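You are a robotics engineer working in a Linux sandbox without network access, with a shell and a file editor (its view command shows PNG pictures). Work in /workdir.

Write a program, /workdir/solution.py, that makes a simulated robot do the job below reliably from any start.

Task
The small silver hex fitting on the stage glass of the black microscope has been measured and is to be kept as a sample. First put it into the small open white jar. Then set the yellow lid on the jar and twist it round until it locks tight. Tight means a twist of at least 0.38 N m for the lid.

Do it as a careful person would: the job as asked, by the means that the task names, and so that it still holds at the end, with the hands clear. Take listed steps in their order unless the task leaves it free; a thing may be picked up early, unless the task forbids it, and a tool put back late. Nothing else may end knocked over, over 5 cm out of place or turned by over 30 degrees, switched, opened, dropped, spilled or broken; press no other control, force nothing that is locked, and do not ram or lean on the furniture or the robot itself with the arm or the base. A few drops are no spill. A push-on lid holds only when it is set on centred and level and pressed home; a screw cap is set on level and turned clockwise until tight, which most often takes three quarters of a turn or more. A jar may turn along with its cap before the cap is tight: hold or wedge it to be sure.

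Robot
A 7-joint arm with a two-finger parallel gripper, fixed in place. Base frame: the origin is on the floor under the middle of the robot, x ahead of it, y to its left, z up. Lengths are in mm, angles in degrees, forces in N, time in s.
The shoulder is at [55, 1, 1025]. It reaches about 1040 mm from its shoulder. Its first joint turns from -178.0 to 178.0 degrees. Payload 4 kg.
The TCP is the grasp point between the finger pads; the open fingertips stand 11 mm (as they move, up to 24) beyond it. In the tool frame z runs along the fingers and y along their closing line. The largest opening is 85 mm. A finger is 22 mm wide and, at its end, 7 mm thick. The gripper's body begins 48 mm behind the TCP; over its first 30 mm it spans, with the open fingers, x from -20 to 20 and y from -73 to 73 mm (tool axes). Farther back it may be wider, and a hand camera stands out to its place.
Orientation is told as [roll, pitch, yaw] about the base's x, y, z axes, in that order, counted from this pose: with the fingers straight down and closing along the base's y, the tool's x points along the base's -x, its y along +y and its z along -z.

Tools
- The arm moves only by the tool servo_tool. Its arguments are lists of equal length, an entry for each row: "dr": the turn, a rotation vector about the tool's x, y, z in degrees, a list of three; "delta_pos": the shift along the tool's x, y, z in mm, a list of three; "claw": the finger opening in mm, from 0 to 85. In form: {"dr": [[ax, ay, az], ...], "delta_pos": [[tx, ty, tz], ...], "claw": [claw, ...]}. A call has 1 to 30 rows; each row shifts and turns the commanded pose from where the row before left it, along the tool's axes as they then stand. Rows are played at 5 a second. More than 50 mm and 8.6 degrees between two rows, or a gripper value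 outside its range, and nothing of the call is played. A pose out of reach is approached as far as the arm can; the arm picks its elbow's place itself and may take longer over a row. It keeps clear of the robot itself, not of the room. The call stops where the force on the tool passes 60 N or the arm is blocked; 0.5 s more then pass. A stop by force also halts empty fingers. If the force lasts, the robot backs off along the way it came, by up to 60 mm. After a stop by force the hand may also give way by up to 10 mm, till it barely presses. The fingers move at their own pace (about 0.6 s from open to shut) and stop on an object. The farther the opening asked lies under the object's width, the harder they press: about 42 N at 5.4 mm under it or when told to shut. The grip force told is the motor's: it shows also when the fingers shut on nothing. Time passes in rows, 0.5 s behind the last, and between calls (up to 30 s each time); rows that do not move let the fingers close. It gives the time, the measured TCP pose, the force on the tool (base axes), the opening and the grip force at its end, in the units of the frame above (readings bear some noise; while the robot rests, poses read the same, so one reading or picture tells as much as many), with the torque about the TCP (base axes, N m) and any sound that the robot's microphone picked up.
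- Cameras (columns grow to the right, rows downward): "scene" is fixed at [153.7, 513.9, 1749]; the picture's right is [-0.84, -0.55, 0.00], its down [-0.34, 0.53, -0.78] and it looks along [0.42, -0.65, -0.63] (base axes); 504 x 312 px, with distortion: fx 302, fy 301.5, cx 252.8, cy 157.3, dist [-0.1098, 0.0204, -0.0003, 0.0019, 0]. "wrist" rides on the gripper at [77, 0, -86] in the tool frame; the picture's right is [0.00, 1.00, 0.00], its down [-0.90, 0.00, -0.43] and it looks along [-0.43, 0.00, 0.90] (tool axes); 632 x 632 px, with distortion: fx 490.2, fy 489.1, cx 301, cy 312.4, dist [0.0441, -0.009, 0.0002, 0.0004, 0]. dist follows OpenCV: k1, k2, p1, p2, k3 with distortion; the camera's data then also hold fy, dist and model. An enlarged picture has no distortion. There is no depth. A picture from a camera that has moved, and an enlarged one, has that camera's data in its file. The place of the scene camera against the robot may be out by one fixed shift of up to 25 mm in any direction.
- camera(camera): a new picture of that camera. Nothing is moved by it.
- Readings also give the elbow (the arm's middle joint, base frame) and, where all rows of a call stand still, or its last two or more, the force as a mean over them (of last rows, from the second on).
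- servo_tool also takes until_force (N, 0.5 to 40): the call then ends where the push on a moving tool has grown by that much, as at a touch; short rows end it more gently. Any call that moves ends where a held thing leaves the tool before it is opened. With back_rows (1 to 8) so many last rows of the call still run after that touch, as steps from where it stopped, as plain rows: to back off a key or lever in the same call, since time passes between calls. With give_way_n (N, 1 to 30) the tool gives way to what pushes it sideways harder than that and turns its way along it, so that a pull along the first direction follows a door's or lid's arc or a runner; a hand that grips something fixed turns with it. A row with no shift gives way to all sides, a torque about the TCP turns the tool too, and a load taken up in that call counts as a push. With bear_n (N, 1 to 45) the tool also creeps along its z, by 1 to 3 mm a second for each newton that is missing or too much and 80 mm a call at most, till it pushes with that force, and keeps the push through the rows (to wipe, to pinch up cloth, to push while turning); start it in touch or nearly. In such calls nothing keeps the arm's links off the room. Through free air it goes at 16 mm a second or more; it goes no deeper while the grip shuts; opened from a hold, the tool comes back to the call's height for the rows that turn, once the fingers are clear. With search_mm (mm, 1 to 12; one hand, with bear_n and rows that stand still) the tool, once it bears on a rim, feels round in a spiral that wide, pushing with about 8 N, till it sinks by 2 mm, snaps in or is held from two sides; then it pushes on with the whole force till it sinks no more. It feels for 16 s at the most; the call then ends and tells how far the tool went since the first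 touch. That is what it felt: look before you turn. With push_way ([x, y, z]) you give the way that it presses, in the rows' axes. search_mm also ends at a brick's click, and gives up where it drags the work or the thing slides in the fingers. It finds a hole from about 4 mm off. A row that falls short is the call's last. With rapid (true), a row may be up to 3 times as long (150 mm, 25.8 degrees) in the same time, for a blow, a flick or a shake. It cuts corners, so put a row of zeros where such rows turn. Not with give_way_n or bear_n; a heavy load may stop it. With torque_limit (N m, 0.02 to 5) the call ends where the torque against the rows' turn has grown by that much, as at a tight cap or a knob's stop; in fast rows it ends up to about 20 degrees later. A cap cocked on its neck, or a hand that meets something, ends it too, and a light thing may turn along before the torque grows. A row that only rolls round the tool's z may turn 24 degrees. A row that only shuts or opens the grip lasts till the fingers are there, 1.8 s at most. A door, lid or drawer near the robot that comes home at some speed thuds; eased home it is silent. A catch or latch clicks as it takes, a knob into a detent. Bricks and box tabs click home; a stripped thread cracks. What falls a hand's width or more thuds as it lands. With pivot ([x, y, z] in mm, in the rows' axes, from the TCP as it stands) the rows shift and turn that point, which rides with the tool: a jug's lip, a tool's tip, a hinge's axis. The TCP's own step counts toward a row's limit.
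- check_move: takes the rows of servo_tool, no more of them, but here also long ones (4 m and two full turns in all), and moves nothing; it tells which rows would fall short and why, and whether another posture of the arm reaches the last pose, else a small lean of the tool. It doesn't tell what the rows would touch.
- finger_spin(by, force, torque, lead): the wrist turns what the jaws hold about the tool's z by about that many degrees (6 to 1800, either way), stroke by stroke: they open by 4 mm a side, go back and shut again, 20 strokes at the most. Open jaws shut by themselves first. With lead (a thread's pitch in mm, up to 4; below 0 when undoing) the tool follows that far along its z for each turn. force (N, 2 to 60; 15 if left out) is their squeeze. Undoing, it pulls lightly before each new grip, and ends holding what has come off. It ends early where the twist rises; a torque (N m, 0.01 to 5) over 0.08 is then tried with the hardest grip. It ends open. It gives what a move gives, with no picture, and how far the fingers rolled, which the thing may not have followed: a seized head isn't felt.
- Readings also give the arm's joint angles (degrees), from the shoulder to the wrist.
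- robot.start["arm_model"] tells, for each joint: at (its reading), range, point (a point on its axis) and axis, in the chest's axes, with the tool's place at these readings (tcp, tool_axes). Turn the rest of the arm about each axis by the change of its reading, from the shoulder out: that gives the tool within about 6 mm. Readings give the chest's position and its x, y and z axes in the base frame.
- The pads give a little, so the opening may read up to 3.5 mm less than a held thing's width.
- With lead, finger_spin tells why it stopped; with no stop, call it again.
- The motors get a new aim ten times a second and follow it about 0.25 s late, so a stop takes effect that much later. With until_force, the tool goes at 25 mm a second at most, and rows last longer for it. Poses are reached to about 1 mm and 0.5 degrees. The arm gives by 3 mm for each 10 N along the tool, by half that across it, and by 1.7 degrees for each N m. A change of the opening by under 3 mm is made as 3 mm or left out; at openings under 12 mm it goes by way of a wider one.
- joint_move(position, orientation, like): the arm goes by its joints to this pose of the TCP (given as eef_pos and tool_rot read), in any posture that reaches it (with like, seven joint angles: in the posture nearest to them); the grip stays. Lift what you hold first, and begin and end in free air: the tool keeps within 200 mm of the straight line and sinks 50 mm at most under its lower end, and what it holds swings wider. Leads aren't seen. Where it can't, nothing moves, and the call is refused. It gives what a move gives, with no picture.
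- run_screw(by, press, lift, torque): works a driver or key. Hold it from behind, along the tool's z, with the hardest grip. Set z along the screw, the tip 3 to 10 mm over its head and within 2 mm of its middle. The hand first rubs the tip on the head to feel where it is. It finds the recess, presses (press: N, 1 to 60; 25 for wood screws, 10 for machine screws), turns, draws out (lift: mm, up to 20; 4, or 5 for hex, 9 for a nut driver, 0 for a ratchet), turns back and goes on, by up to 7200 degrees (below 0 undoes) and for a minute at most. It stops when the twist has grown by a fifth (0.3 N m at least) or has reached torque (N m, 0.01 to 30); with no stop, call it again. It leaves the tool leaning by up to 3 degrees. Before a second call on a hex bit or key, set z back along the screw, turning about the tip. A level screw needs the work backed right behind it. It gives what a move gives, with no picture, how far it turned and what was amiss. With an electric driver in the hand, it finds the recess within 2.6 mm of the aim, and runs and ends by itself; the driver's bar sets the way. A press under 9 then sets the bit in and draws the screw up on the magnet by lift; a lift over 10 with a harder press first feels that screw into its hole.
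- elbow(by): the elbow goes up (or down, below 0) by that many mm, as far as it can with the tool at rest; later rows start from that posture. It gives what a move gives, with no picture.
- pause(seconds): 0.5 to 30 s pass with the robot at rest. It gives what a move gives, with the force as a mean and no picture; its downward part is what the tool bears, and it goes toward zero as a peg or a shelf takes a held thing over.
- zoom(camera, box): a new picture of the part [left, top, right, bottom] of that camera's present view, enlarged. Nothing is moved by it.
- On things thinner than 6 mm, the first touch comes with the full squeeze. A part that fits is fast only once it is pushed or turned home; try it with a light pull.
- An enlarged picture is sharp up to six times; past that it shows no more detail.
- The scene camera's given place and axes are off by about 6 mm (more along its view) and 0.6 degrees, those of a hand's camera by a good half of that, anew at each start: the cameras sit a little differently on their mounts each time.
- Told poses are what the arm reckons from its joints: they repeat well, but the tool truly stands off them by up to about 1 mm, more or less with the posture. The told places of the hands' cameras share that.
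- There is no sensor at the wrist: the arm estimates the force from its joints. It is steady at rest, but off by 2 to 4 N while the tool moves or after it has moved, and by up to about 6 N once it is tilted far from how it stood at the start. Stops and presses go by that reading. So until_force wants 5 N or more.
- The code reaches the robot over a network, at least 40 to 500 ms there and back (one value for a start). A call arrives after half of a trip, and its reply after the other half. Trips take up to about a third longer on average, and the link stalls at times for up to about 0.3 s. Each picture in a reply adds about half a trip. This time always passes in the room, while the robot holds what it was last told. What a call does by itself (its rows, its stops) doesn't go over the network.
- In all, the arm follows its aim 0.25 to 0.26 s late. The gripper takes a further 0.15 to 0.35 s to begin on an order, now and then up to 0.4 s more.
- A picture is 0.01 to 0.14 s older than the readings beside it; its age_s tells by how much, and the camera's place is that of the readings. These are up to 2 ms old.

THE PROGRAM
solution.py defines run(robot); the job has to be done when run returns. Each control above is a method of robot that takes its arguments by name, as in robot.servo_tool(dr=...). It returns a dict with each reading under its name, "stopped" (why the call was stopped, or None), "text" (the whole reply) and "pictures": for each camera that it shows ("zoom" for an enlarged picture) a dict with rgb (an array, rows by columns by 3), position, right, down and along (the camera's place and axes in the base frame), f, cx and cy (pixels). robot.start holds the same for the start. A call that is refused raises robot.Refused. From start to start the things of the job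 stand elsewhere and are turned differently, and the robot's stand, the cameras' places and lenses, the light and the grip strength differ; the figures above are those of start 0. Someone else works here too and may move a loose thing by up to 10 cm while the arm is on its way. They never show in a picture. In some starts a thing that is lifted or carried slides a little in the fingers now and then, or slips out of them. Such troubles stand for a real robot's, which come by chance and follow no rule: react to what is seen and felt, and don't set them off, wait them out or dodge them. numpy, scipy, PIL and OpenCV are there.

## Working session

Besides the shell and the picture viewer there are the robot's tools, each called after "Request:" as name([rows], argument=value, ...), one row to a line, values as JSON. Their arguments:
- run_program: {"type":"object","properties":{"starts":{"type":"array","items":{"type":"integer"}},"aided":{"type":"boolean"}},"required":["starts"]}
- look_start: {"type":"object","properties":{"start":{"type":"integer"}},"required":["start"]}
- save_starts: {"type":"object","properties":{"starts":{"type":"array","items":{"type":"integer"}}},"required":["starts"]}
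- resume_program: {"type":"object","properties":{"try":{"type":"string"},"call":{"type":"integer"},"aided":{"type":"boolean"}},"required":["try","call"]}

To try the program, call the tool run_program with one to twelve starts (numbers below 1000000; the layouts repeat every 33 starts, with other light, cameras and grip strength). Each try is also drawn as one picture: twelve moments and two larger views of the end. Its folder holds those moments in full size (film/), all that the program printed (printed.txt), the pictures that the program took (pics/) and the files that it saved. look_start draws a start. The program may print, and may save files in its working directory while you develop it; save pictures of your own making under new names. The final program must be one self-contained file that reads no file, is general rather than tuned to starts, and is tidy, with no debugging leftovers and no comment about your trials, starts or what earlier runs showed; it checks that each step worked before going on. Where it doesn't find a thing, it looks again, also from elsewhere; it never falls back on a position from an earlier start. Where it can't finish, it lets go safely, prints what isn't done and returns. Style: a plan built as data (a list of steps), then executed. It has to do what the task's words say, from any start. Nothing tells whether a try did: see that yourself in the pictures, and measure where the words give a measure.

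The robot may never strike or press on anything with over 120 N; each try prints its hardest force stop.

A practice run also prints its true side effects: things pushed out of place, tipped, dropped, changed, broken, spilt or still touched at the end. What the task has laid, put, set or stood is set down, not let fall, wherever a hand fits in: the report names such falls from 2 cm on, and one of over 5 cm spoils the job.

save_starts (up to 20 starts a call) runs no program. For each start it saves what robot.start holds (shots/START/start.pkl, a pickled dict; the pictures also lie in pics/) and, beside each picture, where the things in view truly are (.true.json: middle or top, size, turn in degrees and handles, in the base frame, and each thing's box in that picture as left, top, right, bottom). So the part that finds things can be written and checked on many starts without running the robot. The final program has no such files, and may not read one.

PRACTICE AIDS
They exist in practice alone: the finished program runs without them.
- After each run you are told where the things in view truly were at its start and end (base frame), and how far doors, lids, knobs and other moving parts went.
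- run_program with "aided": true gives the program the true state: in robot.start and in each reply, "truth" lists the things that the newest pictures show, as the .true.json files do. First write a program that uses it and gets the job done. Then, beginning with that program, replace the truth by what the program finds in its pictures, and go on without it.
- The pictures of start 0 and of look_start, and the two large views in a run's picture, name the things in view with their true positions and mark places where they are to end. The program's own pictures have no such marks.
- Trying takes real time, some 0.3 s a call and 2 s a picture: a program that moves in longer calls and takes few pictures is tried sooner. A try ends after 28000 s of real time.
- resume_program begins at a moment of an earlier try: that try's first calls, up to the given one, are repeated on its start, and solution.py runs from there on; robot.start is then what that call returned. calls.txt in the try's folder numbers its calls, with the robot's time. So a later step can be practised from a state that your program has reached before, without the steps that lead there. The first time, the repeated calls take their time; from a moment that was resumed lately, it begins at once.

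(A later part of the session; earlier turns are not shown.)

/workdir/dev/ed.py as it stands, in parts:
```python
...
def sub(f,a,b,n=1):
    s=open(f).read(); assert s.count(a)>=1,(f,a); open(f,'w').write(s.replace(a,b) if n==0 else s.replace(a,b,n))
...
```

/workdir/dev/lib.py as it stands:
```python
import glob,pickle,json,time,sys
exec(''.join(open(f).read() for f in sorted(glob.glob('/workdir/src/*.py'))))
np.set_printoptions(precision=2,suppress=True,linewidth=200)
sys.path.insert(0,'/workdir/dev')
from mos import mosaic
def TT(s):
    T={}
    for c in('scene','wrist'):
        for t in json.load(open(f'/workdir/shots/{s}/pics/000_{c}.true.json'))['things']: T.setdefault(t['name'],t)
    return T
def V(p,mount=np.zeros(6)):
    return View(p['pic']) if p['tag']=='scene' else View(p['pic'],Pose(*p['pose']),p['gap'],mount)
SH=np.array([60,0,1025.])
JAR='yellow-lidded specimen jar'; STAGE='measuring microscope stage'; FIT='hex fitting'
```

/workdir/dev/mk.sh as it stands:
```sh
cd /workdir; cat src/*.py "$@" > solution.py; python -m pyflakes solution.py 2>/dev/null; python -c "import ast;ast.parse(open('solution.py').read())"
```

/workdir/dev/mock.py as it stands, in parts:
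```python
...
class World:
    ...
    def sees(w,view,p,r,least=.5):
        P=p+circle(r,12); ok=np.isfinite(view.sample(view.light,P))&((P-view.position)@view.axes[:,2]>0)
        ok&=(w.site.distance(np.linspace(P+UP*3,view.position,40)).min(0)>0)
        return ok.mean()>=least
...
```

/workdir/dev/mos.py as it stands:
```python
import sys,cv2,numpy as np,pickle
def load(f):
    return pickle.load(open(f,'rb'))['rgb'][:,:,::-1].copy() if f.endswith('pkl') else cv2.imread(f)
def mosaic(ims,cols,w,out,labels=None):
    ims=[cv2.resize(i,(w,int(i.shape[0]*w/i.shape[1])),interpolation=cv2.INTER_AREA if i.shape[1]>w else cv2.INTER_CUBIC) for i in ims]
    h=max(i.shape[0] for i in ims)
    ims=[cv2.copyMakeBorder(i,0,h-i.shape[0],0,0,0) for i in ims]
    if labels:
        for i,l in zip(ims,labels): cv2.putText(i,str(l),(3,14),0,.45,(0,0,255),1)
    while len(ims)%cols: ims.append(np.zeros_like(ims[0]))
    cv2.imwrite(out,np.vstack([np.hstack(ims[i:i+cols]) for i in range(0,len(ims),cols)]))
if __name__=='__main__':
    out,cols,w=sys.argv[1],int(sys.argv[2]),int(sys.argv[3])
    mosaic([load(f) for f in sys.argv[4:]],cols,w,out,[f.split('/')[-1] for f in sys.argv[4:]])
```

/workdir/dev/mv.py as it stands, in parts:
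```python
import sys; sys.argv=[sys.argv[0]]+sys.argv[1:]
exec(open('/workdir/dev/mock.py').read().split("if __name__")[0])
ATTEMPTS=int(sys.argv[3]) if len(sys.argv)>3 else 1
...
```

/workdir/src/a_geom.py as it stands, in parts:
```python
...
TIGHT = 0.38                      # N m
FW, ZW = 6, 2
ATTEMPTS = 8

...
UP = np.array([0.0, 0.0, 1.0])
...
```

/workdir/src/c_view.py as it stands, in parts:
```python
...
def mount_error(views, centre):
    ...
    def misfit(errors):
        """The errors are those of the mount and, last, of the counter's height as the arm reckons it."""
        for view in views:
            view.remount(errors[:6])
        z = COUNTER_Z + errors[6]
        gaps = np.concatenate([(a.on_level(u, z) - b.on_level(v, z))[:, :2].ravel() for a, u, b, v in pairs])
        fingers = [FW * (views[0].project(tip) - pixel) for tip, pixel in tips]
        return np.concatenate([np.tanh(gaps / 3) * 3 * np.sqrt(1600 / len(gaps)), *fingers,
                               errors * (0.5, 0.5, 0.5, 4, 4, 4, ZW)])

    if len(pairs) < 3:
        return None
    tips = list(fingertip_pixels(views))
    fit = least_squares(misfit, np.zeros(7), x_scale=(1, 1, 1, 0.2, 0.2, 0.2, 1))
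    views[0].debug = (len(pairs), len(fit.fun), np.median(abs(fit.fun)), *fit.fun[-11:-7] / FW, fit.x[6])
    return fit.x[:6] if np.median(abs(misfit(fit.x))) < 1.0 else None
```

```bash
cd /workdir && cat dev/ed.py && cat dev/sum.py && cat dev/mock.py && cat dev/l.sh
```

```text
A,B,C,D=['/workdir/src/'+f for f in ('a_geom.py','b_arm.py','c_view.py','d_job.py')]
def sub(f,a,b,n=1):
    s=open(f).read(); assert s.count(a)>=1,(f,a); open(f,'w').write(s.replace(a,b) if n==0 else s.replace(a,b,n))
def cut(f,a,b,new):
    s=open(f).read(); i=s.index(a); j=s.index(b,i) if b else len(s); open(f,'w').write(s[:i]+new+s[j:])
# sum.py NNN : one block per try of that run number
import sys,glob,re
for d in sorted(glob.glob(f'/workdir/runs/{sys.argv[1]}_start*'),key=lambda d:int(d.split('start')[1])):
    L=open(d+'/log.txt').read().split('\n'); step=None; rel={}
    out=[]
    for l in L:
        if l.startswith('STEP'): step=l[5:].split(' call')[0]
        m=re.search(r'REL (-?\d+)',l)
        if m: rel.setdefault(step,[]).append(int(m[1]))
        if re.match(r'^[a-z][a-z ]*: |Not done|Traceback|\w*Error|The lid bore',l): out.append(l.replace('the arm did not get there','').replace('; the commanded pose is now the measured one','').replace('The lid bore a twist of','T')[:130])
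    a=rel.get('wedge the jar',[None])[-1]; b=(rel.get('put the jar back') or rel.get('twist the lid tight') or [None])[-1]
    fill=[re.search(r'(True|False) \[([\d.]+)',l).group(2) for l in L if 'jar_is_filled' in l and '[' in l]
    grip=max([float(m[1]) for l in L for m in [re.search(r' g 4\d\.\d (\d+\.\d)',l)] if m] or [0])
    steps=''.join(l.split()[1][0] if 'back' not in l else 'B' for l in L if l.startswith('STEP'))
    print(d.split('/')[-1],steps,f'grip {grip:.0f} fill',','.join(fill),'REL',a,b,'+%d'%((a-b+180)%360-180) if None not in (a,b) else '', 'DONE' if 'lid is tight' in L[-2] else 'FAIL','|',' | '.join(out))
# mock.py [starts] [seed]: the plan on a kinematic stand-in; tells setbacks and the least clearances
exec(open('/workdir/dev/lib.py').read())
import io,traceback
from multiprocessing import Pool
SITES=pickle.load(open('/workdir/dev/sites2.pkl','rb'))
LAY=pickle.load(open('/workdir/dev/layouts.pkl','rb'))
GRAY=np.full((632,632,3),100,np.uint8)
class Refused(Exception): pass
class World:
    Refused=Refused
    def __init__(w,s,seed):
        w.start=dict(pickle.load(open(f'/workdir/shots/{s}/start.pkl','rb'))); w.K=Kinematics(w.start)
        w.site=Site(*SITES[s]); w.rng=np.random.default_rng(seed*100+s); w.seed=seed
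        w.th={'jar':Pose(at(LAY[s]['jar'],RIM_Z),np.eye(3)),'lid':Pose(at(LAY[s]['lid'],COUNTER_Z+7.5),np.eye(3)),'fitting':Pose(at(LAY[s]['fit'],GLASS_Z+15),np.eye(3))}
        w.home=w.th['jar'].p; w.filled=w.capped=False; w.held=None; w.gap=85.; w.q=np.array(w.start['joint angles'],float); w.pose=w.K.pose(w.q)
        w.low=(999,''); w.link=(999,''); w.short=[]; w.n=0; w.moved=None; w.first=True
        w.event=w.rng.integers(25,130) if 0<seed<100 else -1; w.drop=seed>=100
    def reaches(w,pose):
        q=w.K.posture(pose); return q[3]>12 and np.all(q>w.K.limits[:,0])and np.all(q<w.K.limits[:,1])
    def where(w): return next(f.name for f in traceback.extract_stack()[::-1] if f.name in vars(Job) and f.name!='grasp_fitting')
    def visit(w,pose,q=None,free=False):
        if w.held: w.th[w.held]=moved_with(pose,w.pose,w.th[w.held])
        w.pose=pose; w.q=w.K.posture(pose) if q is None else q
        if w.first: return
        c=w.site.clearance([pose],max(1,round(w.gap/5)*5),COUNTER_Z-6).min()
        if c<w.low[0]: w.low=(round(c),w.where())
        P=w.K.links(w.q); c=w.site.distance(P).min()-65; P=P[5:]
        over=w.site.local(P)[:,0]>COUNTER_EDGE-60
        if over.any(): c=min(c,(P[over,2]-65-CLUTTER_Z).min()+30)
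        if c<w.link[0]: w.link=(round(c),w.where())
        if not w.reaches(pose) and w.where() not in w.short: w.short.append(w.where())
    def reply(w,stopped=None):
        w.n+=1
        if w.n>=w.event>0 and not w.moved: w.shove()
        return {'eef_pos':w.pose.p.tolist(),'tool_rot':Rotation.from_matrix(w.pose.R@TOOL_AT_ZERO).as_euler('xyz',degrees=True).tolist(),'joint angles':w.q.tolist(),'wrist_force':[0,0,0],'ft_torque':[0,0,0],'finger_gap':w.gap,'stopped':stopped}
    def shove(w):
        name=w.rng.choice(['jar','jar','lid','fitting'])
        if name==w.held or name=='lid' and w.capped or name=='fitting' and w.filled or np.linalg.norm(w.th[name].p-w.pose.p)<130: return
        p=w.th[name].p+toward(w.rng.uniform(0,360))*w.rng.uniform(40,100); x,y,z=w.site.local(p)
        if name=='fitting':
            if z>1000 and (abs(x)>100 or abs(y)>190): return
        elif x<COUNTER_EDGE+30 or x>60 or y>480 or w.site.distance(at(p,950))<30 or any(apart(p,t.p)<60 for k,t in w.th.items() if k!=name and k!='fitting' and not w.capped): return
        w.th[name]=Pose(p,w.th[name].R); w.moved=f'{name}->{x:.0f},{y:.0f}'
        if name=='jar': w.home=None
    def blocked(w,pose):
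        if not w.held: return w.gap<5 and w.capped and (pose.p+pose.R[:,2]*FINGERTIP)[2]<CAPPED_Z
        t=moved_with(pose,w.pose,w.th[w.held]).p
        if w.held=='jar': x,y,_=w.site.local(t); return t[2]<RIM_Z-.5 or y<170 and x>BASE_FRONT-JAR_R+.5
        if w.held=='lid': return t[2]<(970 if apart(t,w.th['jar'].p)<5 else COUNTER_Z+7)
        return t[2]<w.site.below(t)[2]+(12 if is_lying(w.th['fitting']) else 15)
    def servo_tool(w,dr,delta_pos,claw,until_force=None,**kw):
        for r,d in zip(dr,delta_pos):
            assert np.linalg.norm(d)<=50 and (np.linalg.norm(r)<=8.6 or np.linalg.norm(r[:2])<.1 and abs(r[2])<=24)
            pose=Pose(w.pose.p+w.pose.R@d,w.pose.R@turned(r))
            if until_force and w.blocked(pose): return w.reply('touch')
            w.visit(pose)
            if w.drop and w.held=='fitting' and w.where()=='bottle_fitting' and w.rng.random()<.12:
                w.drop=False; t=w.th['fitting'].p
                for _ in range(200):
                    p=w.site.below(t+at(w.rng.normal(0,40,2),0)); x,y,z=w.site.local(p)
                    if x>COUNTER_EDGE+15 and w.site.distance(p+UP*16)>15 and min(apart(p,w.th[k].p) for k in ('jar','lid'))>45: break
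                tilt=w.rng.choice([0,99,99,99,180]); w.th['fitting']=Pose(p+UP*RESTS[tilt],turned(UP*w.rng.uniform(0,360))@turned((0,tilt,0))@turned(UP*30))
                w.held=None; w.gap=0; w.moved=f'drop {x:.0f},{y:.0f},{z:.0f} t{tilt} h{wrap(bearing(w.th["fitting"].R[:,2])-w.site.yaw):.0f}'
                return w.reply('left the tool')
        c=claw[-1]
        if w.held and c>w.gap:
            t=w.th[w.held].p
            if w.held=='fitting' and apart(t,w.th['jar'].p)<5: w.filled=True
            if w.held=='fitting' and not w.filled: f=w.th['fitting']; w.th['fitting']=Pose(w.site.below(t)+UP*(12.2 if is_lying(f) else 15),f.R)
            if w.held=='lid' and apart(t,w.th['jar'].p)<5: w.capped=True
            if w.held=='jar': w.th['jar']=Pose(at(t,RIM_Z),np.eye(3))
            w.held=None
        if not w.held:
            old,w.gap=w.gap,c
            for name,width,off in (('jar',47 if w.capped else 41,0),('lid',47,0),('fitting',20,6)):
                if name=='lid' and w.capped or name=='fitting' and w.filled: continue
                if c<width<old and np.linalg.norm(w.th[name].p+w.th[name].R[:,2]*off-w.pose.p-w.pose.R[:,2]*15)<(22 if off else 9): w.held,w.gap=name,width
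        return w.reply()
    def joint_move(w,position,orientation,like):
        if np.linalg.norm(w.K.links(np.array(like))[:,:2]-MAST,axis=1).min()<112: raise Refused('mast')
        for q in np.linspace(w.q,like,15): w.visit(w.K.pose(q),q)
        w.visit(Pose(np.array(position),Rotation.from_euler('xyz',orientation,degrees=True).as_matrix()@TOOL_AT_ZERO)); w.first=False
        return w.reply()
    def check_move(w,dr,delta_pos,claw):
        pose=w.pose
        for r,d in zip(dr,delta_pos):
            pose=Pose(pose.p+pose.R@d,pose.R@turned(r))
            if not w.K.reaches(pose): return {'would fall short':1}
        return {}
    def camera(w,camera):
        R=w.pose.R; a=R@unit(CAMERA_AIM)
        return {'pictures':{'wrist':dict(rgb=GRAY,position=w.pose.p+R@CAMERA,right=R[:,1],down=np.cross(a,R[:,1]),along=a,f=490,cx=301,cy=312)}}
    def sees(w,view,p,r,least=.5):
        P=p+circle(r,12); ok=np.isfinite(view.sample(view.light,P))&((P-view.position)@view.axes[:,2]>0)
        ok&=(w.site.distance(np.linspace(P+UP*3,view.position,40)).min(0)>0)
        return ok.mean()>=least
def one(a):
    s,seed=a; w=World(s,seed); G=globals()
    def near(p,q,reach): return np.abs(p-q)[:2].max()<reach+4
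    G['find_glass']=lambda v,sh: w.site if w.sees(v,at(w.site.origin,GLASS_Z),75,.8) else None
    G['mount_error']=lambda vs,c: np.zeros(6) if len(vs)>2 else None
    G['find_jar']=lambda v,n,r: w.th['jar'].p if not w.capped and near(w.th['jar'].p,n,r) and w.sees(v,w.th['jar'].p,20,.4) else None
    def lid(v,n,r,top):
        p=at(w.th['jar'].p,CAPPED_Z-7.5) if w.capped else w.th['lid'].p
        return p if abs(p[2]+7.5-top)<5 and near(p,n,r) and w.sees(v,p,20) else None
    G['find_lid']=lid
    G['find_fitting']=lambda v,n,r,*a: w.th['fitting'] if not w.filled and abs(w.th['fitting'].p[2]-15-n[2])<5 and near(w.th['fitting'].p,n,r) and w.sees(v,w.th['fitting'].p+UP*5,5) else None
    G['pick_out_fitting']=G['find_fitting']
    G['find_held_lid']=lambda v,e: e
    G['jar_shows']=lambda v,rim: apart(rim,w.th['jar'].p)<5
    G['jar_is_filled']=lambda v,rim: w.filled
    Job.twist=lambda j,t: .5
    out=io.StringIO(); t=time.process_time()
    with contextlib.redirect_stdout(out):
        try: run(w)
        except Exception: traceback.print_exc(file=out)
    L=[l for l in out.getvalue().split('\n') if l and not l.startswith('The lid bore')]; ok=L[-1].startswith('The fitting is in')
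    off=0 if w.home is None else apart(w.home,w.th['jar'].p)
    c=Counter(L[:-1] if ok else L)
    bad=not ok or len(L)>1+2*bool(w.moved) or off>45 or w.low[0]<3 or w.link[0]<10 or bool(w.short)
    return bad,f"{s}/{seed} {'ok' if ok else 'FAIL'} n{w.n} {time.process_time()-t:.0f}s off{off:.0f} hand{w.low} link{w.link} {w.short or ''} {w.moved or ''} "+' | '.join(f'{v}x {k[:110]}' for k,v in c.items())
if __name__=='__main__':
    S=eval(sys.argv[1]) if len(sys.argv)>1 else range(33); seeds=eval(sys.argv[2]) if len(sys.argv)>2 else [0]
    with Pool() as p: R=p.map(one,[(s,k) for k in seeds for s in S],1)
    for l in [l for bad,l in R if bad or len(sys.argv)>3][:14]: print(l[:330])
    print(sum(b for b,_ in R),'bad of',len(R))
# l.sh run [pattern]: compact log
f=$(ls -d /workdir/runs/*$1 | tail -1)/log.txt
grep -v " rest<" $f | sed -E 's/ q \[[^]]*\]//; s/stops so far: [0-9]+, the hardest at [0-9]+ N//; s/stopped in row [0-9]+: the force on the tool changed.*/TOUCH/; s/array//g; s/np.float64//; s/ +/ /g; s/\[ /[/g; s/(servo|joint) //; s/ \| / /' | grep -E "${2:-.}" | cut -c1-${3:-175}
```

```bash
cd /workdir && cp -r src dev/src_v5 && python - <<'E'
exec(open('dev/ed.py').read())
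sub(A,"FW, ZW = 6, 2\n","")
sub(C,"fingers = [FW * (views","fingers = [5 * (views")
sub(C,"4, 4, 4, ZW)","4, 4, 4, 2)")
sub(C,"*fit.fun[-11:-7] / FW","*fit.fun[-11:-7] / 5")
sub('/workdir/dev/mock.py',"    G['pick_out_fitting']=G['find_fitting']\n","    G['pick_out_fitting']=lambda v,P: w.th['fitting'] if len(P) and not w.filled and np.linalg.norm(P+UP*14-w.th['fitting'].p,axis=1).min()<12 and w.sees(v,w.th['fitting'].p+UP*5,5) else None\n")
E
cat dev/lib.py | head -30; time python dev/mock.py "range(33)" "[0]"
```

```text
import glob,pickle,json,time,sys
exec(''.join(open(f).read() for f in sorted(glob.glob('/workdir/src/*.py'))))
np.set_printoptions(precision=2,suppress=True,linewidth=200)
sys.path.insert(0,'/workdir/dev')
from mos import mosaic
def TT(s):
    T={}
    for c in('scene','wrist'):
        for t in json.load(open(f'/workdir/shots/{s}/pics/000_{c}.true.json'))['things']: T.setdefault(t['name'],t)
    return T
def V(p,mount=np.zeros(6)):
    return View(p['pic']) if p['tag']=='scene' else View(p['pic'],Pose(*p['pose']),p['gap'],mount)
SH=np.array([60,0,1025.])
JAR='yellow-lidded specimen jar'; STAGE='measuring microscope stage'; FIT='hex fitting'
22/0 ok n131 10s off10 hand(5, 'set_jar_down') link(40, 'survey_counter') ['locate_fitting']  
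1 bad of 33
real	2m6.357s
user	4m6.746s
sys	0m1.680s
```

```bash
cd /workdir && sh dev/mk.sh dev/harness.py; python dev/mv.py 22 0 2>&1 | tail -20 | cut -c1-220; cat dev/mv.py | head -40
```

```text
22/0 ok n131 9s off10 hand(5, 'set_jar_down') link(40, 'survey_counter') ['locate_fitting']  
import sys; sys.argv=[sys.argv[0]]+sys.argv[1:]
exec(open('/workdir/dev/mock.py').read().split("if __name__")[0])
ATTEMPTS=int(sys.argv[3]) if len(sys.argv)>3 else 1
def show(j,p): return f"{j.site.local(p.p).round()} h{wrap(heading_of(p.R)-j.site.yaw):.0f} t{tilt_of(p.R):.0f} q{j.kinematics.posture(p).round()} e{j.kinematics.ease(p):.2f} c{j.site.clearance([p],round(j.arm.gap)).min():.0f}"
r0=Rover.route
def route(j,poses,passable):
    try: r=r0(j,poses,passable)
    except Setback:
        print('NO ROUTE',j.robot.where(),len(poses),'\n from',show(j,poses[0]),'\n to',show(j,poses[-1]),file=sys.stderr)
        if 'e' in sys.argv:
            for p in poses[1:-1]:
                q=j.kinematics.posture
                a,b=passable(poses[0],p,j.arm.joints,q(p)),passable(p,poses[-1],q(p),q(poses[-1]))
                if b: print(a,b,show(j,p),file=sys.stderr)
        raise
    if 'v' in sys.argv: print(j.robot.where(),*[show(j,p) for p in r],sep='\n   ',file=sys.stderr)
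    return r
Rover.route=route
b0=Rover.best
def best(j,plans,opening,floor=0,things=()):
    plans=list(plans)
    try: return b0(j,plans,opening,floor,things)
    except Setback:
        R=sorted(((min(min(map(j.kinematics.ease,P)),(j.site.clearance(P,opening,floor,things).min()-3)/17),i) for i,(c,P) in enumerate(plans)),reverse=True)[:2]
        print('NO ROOM',j.robot.where(),file=sys.stderr)
        for m,i in R: print(' merit',round(m,2),*[show(j,p) for p in plans[i][1]],sep='\n   ',file=sys.stderr)
        raise
Rover.best=best
print(one((int(sys.argv[1]),int(sys.argv[2])))[1])
```

Request:
run_program(starts=[0,1,2,3,4,5], aided=true)

```text
start 0: the program ran to its end; ended at 285 s after 157 calls; force stops 0; side effects: none; picture: runs/068_start0/film.png
truly, at the start (base frame, mm): hex fitting middle [668.0, -235.0, 1155.0], turned 179.0 degrees; yellow-lidded specimen jar middle [479.0, 144.0, 943.0], turned 160.0 degrees; measuring microscope lamp dial middle [541.0, -90.0, 978.0], turned to 180.0 degrees (shut 0.0, open 180.0); lid middle [550.0, 220.0, 921.0], turned -90.0 degrees; measuring microscope stage middle [690.0, -201.0, 1114.0], slid to 0.0 (shut -20.0, open 20.0); measuring microscope cross slide middle [689.0, -200.0, 1062.0], slid to 0.0 (shut -20.0, open 20.0)
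truly, at the end (base frame, mm): yellow-lidded specimen jar middle [485.0, 129.0, 943.0], turned -13.0 degrees; lid middle [485.0, 129.0, 968.0], turned -68.0 degrees; third counter unit shallow drawer middle [630.0, 155.0, 766.0], slid to 0.0 (shut 0.0, open 394.0); measuring microscope cross slide middle [689.0, -200.0, 1062.0], slid to 0.0 (shut -20.0, open 20.0); measuring microscope stage middle [690.0, -201.0, 1114.0], slid to 0.0 (shut -20.0, open 20.0); micrometer case middle [650.0, 420.0, 926.0], turned -90.0 degrees; outside micrometer middle [650.0, 415.0, 935.0], turned -90.0 degrees
truly, parts that move: measuring microscope lamp dial turns from 0 (shut) to 180 (open) degrees: 180 at the start, 180 to 180 on the way, 180 at the end; measuring microscope stage slides from -20 (shut) to 20 (open) mm: 0 at the start, 0 to 0 on the way, 0 at the end; measuring microscope cross slide slides from -20 (shut) to 20 (open) mm: 0 at the start, 0 to 0 on the way, 0 at the end; measuring microscope head slides from 0 (shut) to 40 (open) mm: 10 at the start, 10 to 10 on the way, 10 at the end; measuring microscope front feed screw turns from -3600 (shut) to 3600 (open) degrees: 0 at the start, 0 to 0 on the way, 0 at the end; third counter unit shallow drawer slides from 0 (shut) to 394 (open) mm: 0 at the start, 0 to 0 on the way, 0 at the end; measuring microscope side feed screw turns from -3600 (shut) to 3600 (open) degrees: 0 at the start, 0 to 0 on the way, 0 at the end; fourth counter unit shallow drawer slides from 0 (shut) to 394 (open) mm: 0 at the start, 0 to 0 on the way, 0 at the end

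start 1: the program ran to its end; ended at 325 s after 171 calls; force stops 0; side effects: none; picture: runs/068_start1/film.png
truly, at the start (base frame, mm): hex fitting middle [609.0, 312.0, 1155.0], turned 68.0 degrees; yellow-lidded specimen jar middle [350.0, 303.0, 943.0], turned -173.0 degrees; measuring microscope front feed screw middle [556.0, 114.0, 1062.0], turned to 0.0 degrees (shut -3600.0, open 3600.0); measuring microscope power button middle [795.0, -39.0, 955.0], slid to -0.0 (shut 0.0, open 3.0); measuring microscope side feed screw middle [819.0, 89.0, 1124.0], turned to 0.0 degrees (shut -3600.0, open 3600.0); measuring microscope lamp dial middle [446.0, 248.0, 978.0], turned to 180.0 degrees (shut 0.0, open 180.0); measuring microscope stage middle [630.0, 275.0, 1114.0], slid to 0.0 (shut -20.0, open 20.0); measuring microscope cross slide middle [629.0, 275.0, 1062.0], slid to 0.0 (shut -20.0, open 20.0)
truly, at the end (base frame, mm): yellow-lidded specimen jar middle [351.0, 307.0, 943.0], turned -70.0 degrees; lid middle [351.0, 307.0, 968.0], turned -180.0 degrees; measuring microscope lamp dial middle [446.0, 248.0, 978.0], turned to 180.0 degrees (shut 0.0, open 180.0); measuring microscope front feed screw middle [556.0, 114.0, 1062.0], turned to 0.0 degrees (shut -3600.0, open 3600.0); measuring microscope cross slide middle [629.0, 275.0, 1062.0], slid to 0.0 (shut -20.0, open 20.0); measuring microscope stage middle [630.0, 275.0, 1114.0], slid to 0.0 (shut -20.0, open 20.0); third counter unit shallow drawer middle [336.0, 485.0, 766.0], slid to 0.0 (shut 0.0, open 394.0); instrument case middle [476.0, 603.0, 944.0], turned -45.0 degrees; micrometer case middle [101.0, 624.0, 926.0], turned -45.0 degrees; outside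 micrometer middle [104.0, 620.0, 935.0], turned -45.0 degrees; instrument case middle [299.0, 709.0, 927.0], turned -48.0 degrees
truly, parts that move: measuring microscope front feed screw turns from -3600 (shut) to 3600 (open) degrees: 0 at the start, 0 to 0 on the way, 0 at the end; measuring microscope power button slides from 0 (shut) to 3 (open) mm: -0 at the start, -0 to -0 on the way, -0 at the end; measuring microscope side feed screw turns from -3600 (shut) to 3600 (open) degrees: 0 at the start, 0 to 0 on the way, 0 at the end; measuring microscope lamp dial turns from 0 (shut) to 180 (open) degrees: 180 at the start, 180 to 180 on the way, 180 at the end; measuring microscope stage slides from -20 (shut) to 20 (open) mm: 0 at the start, 0 to 0 on the way, 0 at the end; measuring microscope cross slide slides from -20 (shut) to 20 (open) mm: 0 at the start, 0 to 0 on the way, 0 at the end; measuring microscope head slides from 0 (shut) to 40 (open) mm: 10 at the start, 10 to 10 on the way, 10 at the end; third counter unit shallow drawer slides from 0 (shut) to 394 (open) mm: 0 at the start, 0 to 0 on the way, 0 at the end

start 2: the program ran to its end; ended at 619 s after 306 calls; force stops 0; side effects: none; picture: runs/068_start2/film.png
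truly, at the start (base frame, mm): hex fitting middle [328.0, -718.0, 1155.0], turned -107.0 degrees; yellow-lidded specimen jar middle [424.0, -482.0, 943.0], turned 18.0 degrees
truly, at the end (base frame, mm): yellow-lidded specimen jar middle [429.0, -475.0, 943.0], turned 137.0 degrees; lid middle [429.0, -475.0, 968.0], turned 132.0 degrees; measuring microscope lamp dial middle [354.0, -552.0, 978.0], turned to 180.0 degrees (shut 0.0, open 180.0); measuring microscope cross slide middle [381.0, -735.0, 1062.0], slid to 0.0 (shut -20.0, open 20.0); measuring microscope stage middle [381.0, -736.0, 1114.0], slid to 0.0 (shut -20.0, open 20.0); instrument case middle [759.0, -632.0, 944.0], turned -135.0 degrees; micrometer case middle [781.0, -257.0, 926.0], turned -135.0 degrees; outside micrometer middle [777.0, -261.0, 935.0], turned -135.0 degrees
truly, parts that move: measuring microscope lamp dial turns from 0 (shut) to 180 (open) degrees: 180 at the start, 180 to 180 on the way, 180 at the end; third counter unit shallow drawer slides from 0 (shut) to 394 (open) mm: 0 at the start, 0 to 0 on the way, 0 at the end; measuring microscope cross slide slides from -20 (shut) to 20 (open) mm: 0 at the start, 0 to 0 on the way, 0 at the end; measuring microscope stage slides from -20 (shut) to 20 (open) mm: 0 at the start, 0 to 0 on the way, 0 at the end; measuring microscope front feed screw turns from -3600 (shut) to 3600 (open) degrees: 0 at the start, 0 to 0 on the way, 0 at the end; measuring microscope head slides from 0 (shut) to 40 (open) mm: 10 at the start, 10 to 10 on the way, 10 at the end; measuring microscope side feed screw turns from -3600 (shut) to 3600 (open) degrees: 0 at the start, 0 to 0 on the way, 0 at the end; fourth counter unit shallow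 drawer slides from 0 (shut) to 394 (open) mm: 0 at the start, 0 to 0 on the way, 0 at the end

start 3: the program ran to its end; ended at 284 s after 145 calls; force stops 0; side effects: none; picture: runs/068_start3/film.png
truly, at the start (base frame, mm): hex fitting middle [629.0, -194.0, 1155.0], turned 86.0 degrees; yellow-lidded specimen jar middle [475.0, 177.0, 943.0], turned 128.0 degrees; lid middle [367.0, 270.0, 921.0], turned -90.0 degrees; outside micrometer middle [467.0, 465.0, 935.0], turned -90.0 degrees; micrometer case middle [467.0, 470.0, 926.0], turned -90.0 degrees; instrument case middle [667.0, 390.0, 927.0], turned -93.0 degrees; measuring microscope lamp dial middle [441.0, -40.0, 978.0], turned to 180.0 degrees (shut 0.0, open 180.0); instrument case middle [717.0, 190.0, 944.0], turned -90.0 degrees; third counter unit shallow drawer middle [530.0, 205.0, 766.0], slid to 0.0 (shut 0.0, open 394.0)
truly, at the end (base frame, mm): yellow-lidded specimen jar middle [476.0, 183.0, 943.0], turned -51.0 degrees; lid middle [476.0, 183.0, 968.0], turned -166.0 degrees; measuring microscope lamp dial middle [441.0, -40.0, 978.0], turned to 180.0 degrees (shut 0.0, open 180.0); instrument case middle [717.0, 190.0, 944.0], turned -90.0 degrees; micrometer case middle [467.0, 470.0, 926.0], turned -90.0 degrees; outside micrometer middle [467.0, 465.0, 935.0], turned -90.0 degrees; instrument case middle [667.0, 390.0, 927.0], turned -93.0 degrees; third counter unit shallow drawer middle [530.0, 205.0, 766.0], slid to 0.0 (shut 0.0, open 394.0); measuring microscope cross slide middle [589.0, -150.0, 1062.0], slid to 0.0 (shut -20.0, open 20.0); measuring microscope stage middle [590.0, -151.0, 1114.0], slid to 0.0 (shut -20.0, open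 20.0); measuring microscope front feed screw middle [424.0, -213.0, 1062.0], turned to 0.0 degrees (shut -3600.0, open 3600.0)
truly, parts that move: measuring microscope lamp dial turns from 0 (shut) to 180 (open) degrees: 180 at the start, 180 to 180 on the way, 180 at the end; third counter unit shallow drawer slides from 0 (shut) to 394 (open) mm: 0 at the start, 0 to 0 on the way, 0 at the end; measuring microscope head slides from 0 (shut) to 40 (open) mm: 10 at the start, 10 to 10 on the way, 10 at the end; measuring microscope stage slides from -20 (shut) to 20 (open) mm: 0 at the start, 0 to 0 on the way, 0 at the end; measuring microscope front feed screw turns from -3600 (shut) to 3600 (open) degrees: 0 at the start, 0 to 0 on the way, 0 at the end; measuring microscope cross slide slides from -20 (shut) to 20 (open) mm: 0 at the start, 0 to 0 on the way, 0 at the end; measuring microscope focus screw turns from 0 (shut) to 1440 (open) degrees: 360 at the start, 360 to 360 on the way, 360 at the end; measuring microscope side feed screw turns from -3600 (shut) to 3600 (open) degrees: 0 at the start, 0 to 0 on the way, 0 at the end

start 4: the program ran to its end; ended at 368 s after 188 calls; force stops 0; side effects: none; picture: runs/068_start4/film.png
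truly, at the start (base frame, mm): hex fitting middle [743.0, -209.0, 1155.0], turned -68.0 degrees; yellow-lidded specimen jar middle [738.0, 131.0, 943.0], turned -35.0 degrees; measuring microscope lamp dial middle [591.0, -140.0, 978.0], turned to 180.0 degrees (shut 0.0, open 180.0); lid middle [550.0, 256.0, 921.0], turned -90.0 degrees
truly, at the end (base frame, mm): yellow-lidded specimen jar middle [734.0, 126.0, 943.0], turned 139.0 degrees; lid middle [734.0, 126.0, 968.0], turned -172.0 degrees; instrument case middle [900.0, 176.0, 944.0], turned -90.0 degrees; instrument case middle [850.0, 376.0, 927.0], turned -93.0 degrees; third counter unit shallow drawer middle [680.0, 105.0, 766.0], slid to 0.0 (shut 0.0, open 394.0); micrometer case middle [650.0, 456.0, 926.0], turned -90.0 degrees; outside micrometer middle [650.0, 451.0, 935.0], turned -90.0 degrees; measuring microscope cross slide middle [739.0, -250.0, 1062.0], slid to 0.0 (shut -20.0, open 20.0); measuring microscope stage middle [740.0, -251.0, 1114.0], slid to 0.0 (shut -20.0, open 20.0); digital indicator data button middle [791.0, 575.0, 1069.0], slid to -0.0 (shut 0.0, open 3.0)
truly, parts that move: measuring microscope lamp dial turns from 0 (shut) to 180 (open) degrees: 180 at the start, 180 to 180 on the way, 180 at the end; measuring microscope head slides from 0 (shut) to 40 (open) mm: 10 at the start, 10 to 10 on the way, 10 at the end; measuring microscope stage slides from -20 (shut) to 20 (open) mm: 0 at the start, 0 to 0 on the way, 0 at the end; measuring microscope cross slide slides from -20 (shut) to 20 (open) mm: 0 at the start, 0 to 0 on the way, 0 at the end; measuring microscope front feed screw turns from -3600 (shut) to 3600 (open) degrees: 0 at the start, 0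 to 0 on the way, 0 at the end; third counter unit shallow drawer slides from 0 (shut) to 394 (open) mm: 0 at the start, 0 to 0 on the way, 0 at the end; digital indicator data button slides from 0 (shut) to 3 (open) mm: -0 at the start, -0 to -0 on the way, -0 at the end; measuring microscope side feed screw turns from -3600 (shut) to 3600 (open) degrees: 0 at the start, 0 to 0 on the way, 0 at the end

start 5: the program ran to its end; ended at 314 s after 183 calls; force stops 0; side effects: none; picture: runs/068_start5/film.png
truly, at the start (base frame, mm): hex fitting middle [706.0, -202.0, 1155.0], turned 80.0 degrees; yellow-lidded specimen jar middle [769.0, 34.0, 943.0], turned 45.0 degrees; measuring microscope lamp dial middle [591.0, -140.0, 978.0], turned to 180.0 degrees (shut 0.0, open 180.0); lid middle [550.0, 256.0, 921.0], turned -90.0 degrees; measuring microscope front feed screw middle [574.0, -313.0, 1062.0], turned to 0.0 degrees (shut -3600.0, open 3600.0); measuring microscope stage middle [740.0, -251.0, 1114.0], slid to 0.0 (shut -20.0, open 20.0)
truly, at the end (base frame, mm): yellow-lidded specimen jar middle [763.0, 110.0, 943.0], turned 147.0 degrees; lid middle [763.0, 110.0, 968.0], turned -160.0 degrees; instrument case middle [900.0, 176.0, 944.0], turned -90.0 degrees; measuring microscope lamp dial middle [591.0, -140.0, 978.0], turned to 180.0 degrees (shut 0.0, open 180.0); measuring microscope cross slide middle [739.0, -250.0, 1062.0], slid to 0.0 (shut -20.0, open 20.0); measuring microscope stage middle [740.0, -251.0, 1114.0], slid to 0.0 (shut -20.0, open 20.0); instrument case middle [850.0, 376.0, 927.0], turned -93.0 degrees; micrometer case middle [650.0, 456.0, 926.0], turned -90.0 degrees
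truly, parts that move: measuring microscope lamp dial turns from 0 (shut) to 180 (open) degrees: 180 at the start, 180 to 180 on the way, 180 at the end; measuring microscope front feed screw turns from -3600 (shut) to 3600 (open) degrees: 0 at the start, 0 to 0 on the way, 0 at the end; measuring microscope stage slides from -20 (shut) to 20 (open) mm: 0 at the start, 0 to 0 on the way, 0 at the end; measuring microscope head slides from 0 (shut) to 40 (open) mm: 10 at the start, 10 to 10 on the way, 10 at the end; measuring microscope cross slide slides from -20 (shut) to 20 (open) mm: 0 at the start, 0 to 0 on the way, 0 at the end; third counter unit shallow drawer slides from 0 (shut) to 394 (open) mm: 0 at the start, 0 to 0 on the way, 0 at the end; measuring microscope side feed screw turns from -3600 (shut) to 3600 (open) degrees: 0 at the start, 0 to 0 on the way, 0 at the end
```

```bash
cd /workdir && python dev/sum.py 068
```

```text
068_start0 fsftftptsrwtB grip 43 fill 0.02,0.18 REL -39 -55 +16 DONE | take the fitting: the fitting is not as it was | T 0.45 N m.
068_start1 fsmftptsrwtB grip 42 fill 0.2 REL -95 -110 +15 DONE | T 0.51 N m.
068_start2 fsmfmftpfftsssssrwfwfwttBf grip 41 fill 0.14 REL 7 -5 +12 DONE | make room round the jar: the fingers did not shut on the jar | put the fitting into the jar: the jar is not where it was | set the lid on the jar: the lid does not go over the jar's neck | set the lid on the jar: the lid does not go over the jar's neck | set the lid on the jar: the lid does not go over the jar's neck | set the lid on the jar: the lid does not go over the jar's neck | wedge the jar:  (stopped in row 8: the held thing left the tool) | wedge the jar:  (out of reach) | twist the lid tight: the fingers did not meet the lid's edge | T 0.54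 N m. | put the jar back:  (out of reach)
068_start3 fsftptsrwtB grip 40 fill 0.14 REL -103 -115 +12 DONE | T 0.47 N m.
068_start4 fsmftppfftsrwtBf grip 21 fill 0.14 REL 64 49 +15 DONE | put the fitting into the jar: the fitting met the jar's rim | put the fitting into the jar: the jar is not where it was | T 0.45 N m. | put the jar back:  (out of reach)
068_start5 fsmfmfftptsrwtB grip 24 fill 0.15 REL 67 53 +14 DONE | make room round the jar: the jar is not where it was | make room round the jar:  (stopped in row 6: the held thing left the tool) | T 0.52 N m.
```

```bash
cd /workdir && sh dev/l.sh 068_start0 "STEP|PIC|find_|pick_|is_filled|: " 200 | sed -n 1,60p
```

```text
STEP find the microscope call 0
1 t1 move<find_microscope<action [370.2 43.4 1200.3] h-179.9 t0.1 r0.0 F [0.2 -0.6 1.5] Tz -0.08 g 85.1 0.0 
2 t10 swing<find_microscope<action [429. -90.1 1319. ] h-15.1 t65.1 r-0.2 F [-0.3 -0.5 -0.9] Tz 0.13 g 85.1 0.3 
4 PIC 0 find_microscope<action fit[668, -235, 1155]y179t0 jar[479, 144, 943]y160t0
 find_glass (([693.6, -203.6, 0. ]), (-0.1)) [0.69, 0.6, 0.12, 0.4] 0.4s
5 t12 swing<find_microscope<action [434.3 -105.6 1340.1] h-17.5 t69.0 r0.0 F [-1.1 -1.2 -2. ] Tz 0.12 g 85.1 0.1 
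7 PIC 1 find_microscope<action fit[668, -235, 1155]y179t0 jar[479, 144, 943]y160t0
 find_glass (([693.5, -202.8, 0. ]), (-0.2)) [0.71, 0.6, 0.12, 0.42] 0.4s
STEP survey the counter call 7
10 PIC 2 survey_counter<action fit[668, -235, 1155]y179t0 jar[479, 144, 943]y160t0 lid[550, 220, 921]y-90t0
13 PIC 3 survey_counter<action fit[668, -235, 1155]y179t0 jar[479, 144, 943]y160t0 lid[550, 220, 921]y-90t0
16 PIC 4 survey_counter<action fit[668, -235, 1155]y179t0 jar[479, 144, 943]y160t0 lid[550, 220, 921]y-90t0
19 PIC 5 survey_counter<action fit[668, -235, 1155]y179t0 jar[479, 144, 943]y160t0 lid[550, 220, 921]y-90t0
22 PIC 6 survey_counter<action fit[668, -235, 1155]y179t0 jar[479, 144, 943]y160t0 lid[550, 220, 921]y-90t0
 find_lid [551. 220.2 921.5] [0.56, 0.47] 0.0s
 find_jar [478.9 144.4 972. ] [0.8] 0.8s
STEP find the fitting call 22
26 PIC 7 seek<locate_fitting<action fit[668, -235, 1155]y179t0 jar[479, 144, 943]y160t0
 find_glass (([689.3, -202.5, 0. ]), (-0.1)) [0.59, 0.6, 0.26, 0.48] 0.4s
 pick_out_fitting (([667.2, -236.3, 1155. ]), 'axis', ([0., 0.])) [0.59] 6.7s
STEP take the fitting call 26
30 PIC 8 grasp_fitting<take_fitting<action fit[603, -286, 1155]y-176t0 jar[479, 144, 943]y160t0
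 find_fitting None [0.09, 99.0] 0.3s
take the fitting: the fitting is not as it was
STEP find the fitting call 31
36 PIC 9 look_down_on_jar<locate_fitting<action fit[603, -286, 1155]y-176t0 jar[479, 144, 943]y160t0 lid[550, 220, 921]y-90t0
 find_jar [479.3 144.2 972. ] [0.79] 0.1s
 jar_is_filled False [0.02] 0.0s
41 PIC 10 seek<locate_fitting<action fit[603, -286, 1155]y-176t0 jar[479, 144, 943]y160t0
 find_glass (([690. , -202.4, 0. ]), (-0.0)) [0.32, 0.6, 0.3, 0.47] 0.6s
 pick_out_fitting (([602.7, -287.4, 1155. ]), 'axis', ([0., 0.])) [0.72] 0.4s
STEP take the fitting call 41
46 PIC 11 grasp_fitting<take_fitting<action fit[603, -286, 1155]y-176t0 jar[479, 144, 943]y160t0
 find_fitting (([602.7, -287.9, 1155. ]), 'axis', ([0., 0.])) [0.85, 0.0] 0.4s
51 PIC 12 see_fitting<grasp_fitting<take_fitting<action fit[603, -286, 1155]y-176t0 jar[479, 144, 943]y160t0
 find_fitting None [0.47, 0.0] 0.3s
STEP put the fitting into the jar call 53
56 PIC 13 bottle_fitting<action fit[446, 229, 1012]y-166t0 jar[479, 144, 943]y160t0 lid[550, 220, 921]y-90t0
 find_jar [478.9 142.8 972. ] [0.8] 0.1s
59 PIC 14 bottle_fitting<action fit[479, 144, 1003]y-166t0 jar[479, 144, 943]y160t0 lid[550, 220, 921]y-90t0
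67 PIC 15 look_down_on_jar<bottle_fitting<action fit[479, 130, 933]y-172t0 jar[480, 129, 943]y156t0 lid[550, 220, 921]y-90t0
 find_jar [480.1 129.6 972. ] [0.8] 0.0s
 jar_is_filled True [0.18] 0.0s
STEP take the lid call 67
70 PIC 16 take_lid<action fit[479, 130, 933]y-172t0 jar[480, 129, 943]y156t0 lid[550, 220, 921]y-90t0
 find_lid [550.3 220.1 921.5] [0.79, 0.58] 0.0s
STEP set the lid on the jar call 74
77 PIC 17 set_lid_on<action fit[479, 130, 933]y-172t0 jar[480, 129, 943]y156t0 lid[498, 89, 1016]y0t0 REL -156
 find_held_lid (([498.7, 87.5, 1014.5]), 'axis', ([0.1, -0.1])) [0.6] 0.4s
 find_jar [480. 129. 972.] [0.8] 0.1s
80 PIC 18 set_lid_on<action fit[479, 130, 933]y-172t0 jar[480, 129, 943]y156t0 lid[479, 130, 992]y0t0 REL -156
 find_held_lid (([479.6, 128.8, 991.3]), 'axis', ([0.1, -0.1])) [0.61] 0.3s
STEP run the lid down its thread call 82
STEP wedge the jar call 98
102 PIC 19 carry_jar<wedge_jar<action fit[485, 129, 933]y32t0 jar[483, 130, 943]y-1t0 lid[483, 130, 968]y-40t0 REL -39
 find_lid [483.9 129.6 968.5] [0.8, 0.7] 0.0s
105 PIC 20 carry_jar<wedge_jar<action fit[485, 129, 933]y32t0 jar[483, 130, 943]y-1t0 lid[483, 130, 968]y-40t0 REL -39
 find_lid [483.9 129.3 968.5] [0.8, 0.7] 0.0s
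116 PIC 21 set_jar_down<wedge_jar<action fit[525, -156, 933]y-22t0 jar[524, -154, 943]y-55t0 lid[524, -154, 968]y-94t0 REL -39
 find_lid [524.4 -154.3 968.5] [0.79, 0.65] 0.0s
```

```bash
cd /workdir && sh dev/l.sh 068_start0 "." 200 | awk '/^5[3-9] |^6[0-7] /'; echo; sh dev/l.sh 068_start2 "." 230 | awk '/STEP put the fitting/{p=1} p{print} /STEP take the lid/{exit}' | head -50
```

```text
53 t103 move<grasp_fitting<take_fitting [590.8 -232.1 1205.8] h-77.7 t60.0 r-0.0 F [1.4 -2.1 -1.7] Tz -0.19 g 20.0 41.5 
54 t108 move<go<bottle_fitting [441.8 239.5 1031.3] h-67.9 t60.0 r0.0 F [1.9 -0.5 -0.7] Tz -0.29 g 20.0 41.7 
56 PIC 13 bottle_fitting<action fit[446, 229, 1012]y-166t0 jar[479, 144, 943]y160t0 lid[550, 220, 921]y-90t0
57 t111 move<settle<bottle_fitting [473.9 154.5 1023.7] h-67.8 t60.0 r-0.0 F [1.1 0.4 0.1] Tz -0.21 g 20.0 41.7 
59 PIC 14 bottle_fitting<action fit[479, 144, 1003]y-166t0 jar[479, 144, 943]y160t0 lid[550, 220, 921]y-90t0
60 t116 feel<bottle_fitting<action [473.8 154.8 996.2] h-67.9 t60.0 r0.0 F [1. -0.6 -0.3] Tz -0.07 g 20.0 41.8 
61 t117 grip<bottle_fitting<action [473.8 154.8 996.3] h-67.9 t60.0 r0.0 F [1. -0.6 0.5] Tz -0.07 g 31.5 0.0 
62 t119 move<bottle_fitting<action [474.6 154.5 1066.7] h-67.9 t60.0 r0.0 F [1.7 -1. 0.2] Tz -0.44 g 31.5 0.0 
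63 t120 grip<look_down_on_jar<bottle_fitting [474.3 154.7 1066.6] h-67.9 t60.0 r0.0 F [0. -0.8 0.5] Tz -0.24 g 62.1 0.1 
64 t126 swing<go<look_down_on_jar [520. 138.1 1070.1] h-28.5 t10.0 r0.2 F [-0.8 -1. 1.4] Tz -0.07 g 61.6 0.0 
65 t129 swing<go<look_down_on_jar [436.2 127.8 1029.5] h18.8 t0.2 r0.0 F [0.2 0.1 1.3] Tz 0.1 g 61.6 0.0 
67 PIC 15 look_down_on_jar<bottle_fitting<action fit[479, 130, 933]y-172t0 jar[480, 129, 943]y156t0 lid[550, 220, 921]y-90t0

STEP put the fitting into the jar call 78
79 t152 move<go<bottle_fitting [512.2 -289. 1033.3] h-119.9 t60.1 r-0.2 F [1.9 -0.7 0.8] Tz -0.34 g 20.4 40.8 
81 PIC 18 bottle_fitting<action fit[506, -302, 1012]y-117t0 jar[461, -380, 943]y19t0 lid[569, -328, 921]y-135t0
 find_jar [460. -378.2 972. ] [0.8] 0.1s
82 t156 move<settle<bottle_fitting [466.7 -367.2 1024.2] h-119.8 t60.0 r-0.3 F [0.3 0.9 0.3] Tz -0.23 g 20.4 40.8 
84 PIC 19 bottle_fitting<action fit[460, -380, 1002]y-115t1 jar[461, -380, 943]y19t0 lid[569, -328, 921]y-135t0
 jar_shows True [0.7] 0.0s
85 t161 feel<bottle_fitting<action [466.6 -367.4 994.6] h-119.8 t60.0 r-0.3 F [-0.3 -0.8 2.1] Tz -0.26 g 20.4 41.1 
86 t162 grip<bottle_fitting<action [466.6 -367.4 994.7] h-119.8 t59.8 r0.2 F [0.3 -0.5 2.3] Tz -0.33 g 32.0 0.0 
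87 t165 move<bottle_fitting<action [466.2 -367.5 1064.4] h-119.8 t59.7 r0.1 F [1.5 0.2 0.8] Tz -0.42 g 32.0 0.2 
88 t166 grip<look_down_on_jar<bottle_fitting [466.1 -367.5 1064.2] h-119.8 t59.8 r0.2 F [1.5 0.2 0.8] Tz -0.43 g 62.0 0.0 
89 t171 swing<go<look_down_on_jar [500.2 -371.3 1069.9] h-85.3 t9.9 r0.0 F [1.7 0.8 -1.8] Tz -0.25 g 62.0 0.1 
90 t174 swing<go<look_down_on_jar [427.6 -346.9 1029.7] h-43.4 t0.1 r-0.1 F [2.3 -0.1 0.9] Tz -0.13 g 62.0 0.1 
92 PIC 20 look_down_on_jar<bottle_fitting<action fit[479, -358, 933]y-88t0 jar[474, -367, 943]y34t0 lid[569, -328, 921]y-135t0
 find_jar [475.2 -365.6 972. ] [0.79] 0.1s
put the fitting into the jar: the jar is not where it was
93 t178 recover [427.5 -347.2 1030.1] h-43.4 t0.1 r-0.1 F [2.7 0. 0.7] Tz -0.13 g 62.0 0.1 
STEP find the jar call 93
94 t179 grip<seek<locate_jar [427.5 -347.2 1030.1] h-43.4 t0.1 r-0.1 F [2.7 0. 0.7] Tz -0.12 g 85.2 0.0 
95 t185 swing<go<seek [461.7 -375.6 1075.9] h-123.3 t14.8 r0.0 F [0.7 1.7 -0.6] Tz -0.06 g 85.2 0.0 
97 PIC 21 seek<locate_jar<action fit[479, -358, 933]y-88t0 jar[474, -367, 943]y34t0 lid[569, -328, 921]y-135t0
 find_jar [472.3 -366.1 972. ] [0.8] 0.5s
STEP find the fitting call 97
98 t188 grip<look_down_on_jar<locate_fitting [461.6 -375.7 1075.8] h-123.2 t14.8 r-0.0 F [0.7 1.7 -0.5] Tz -0.07 g 62.0 0.1 
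99 t194 swing<go<look_down_on_jar [438.8 -336.4 1030.3] h-41.5 t0.1 r0.1 F [4. 0. 1.1] Tz -0.22 g 62.0 0.0 
101 PIC 22 look_down_on_jar<locate_fitting<action fit[479, -358, 933]y-88t0 jar[474, -367, 943]y34t0 lid[569, -328, 921]y-135t0
 find_jar [475.3 -365.7 972. ] [0.79] 0.1s
 jar_is_filled True [0.14] 0.0s
STEP take the lid call 101
```

```bash
cd /workdir && cat dev/pv.py; python dev/pv.py 068_start0 12 13 14 15
```

```text
# pv.py run idx... : mosaic of logged pictures
import sys,pickle,glob,cv2
sys.path.insert(0,'/workdir/dev')
from mos import mosaic
r=glob.glob(f'/workdir/runs/*{sys.argv[1]}')[-1]
pics,T=pickle.load(open(r+'/pics.pkl','rb'))
idx=[int(i) for i in sys.argv[2:]] or range(len(pics))
n=len(idx); cols=min(n,4 if n<=12 else 6); w=min(632,1700//cols)
mosaic([pics[i]['pic']['rgb'][:,:,::-1].copy() for i in idx],cols,w,'/workdir/pics/m.png',[f"{i} {pics[i]['tag'][:22]}" for i in idx])
```

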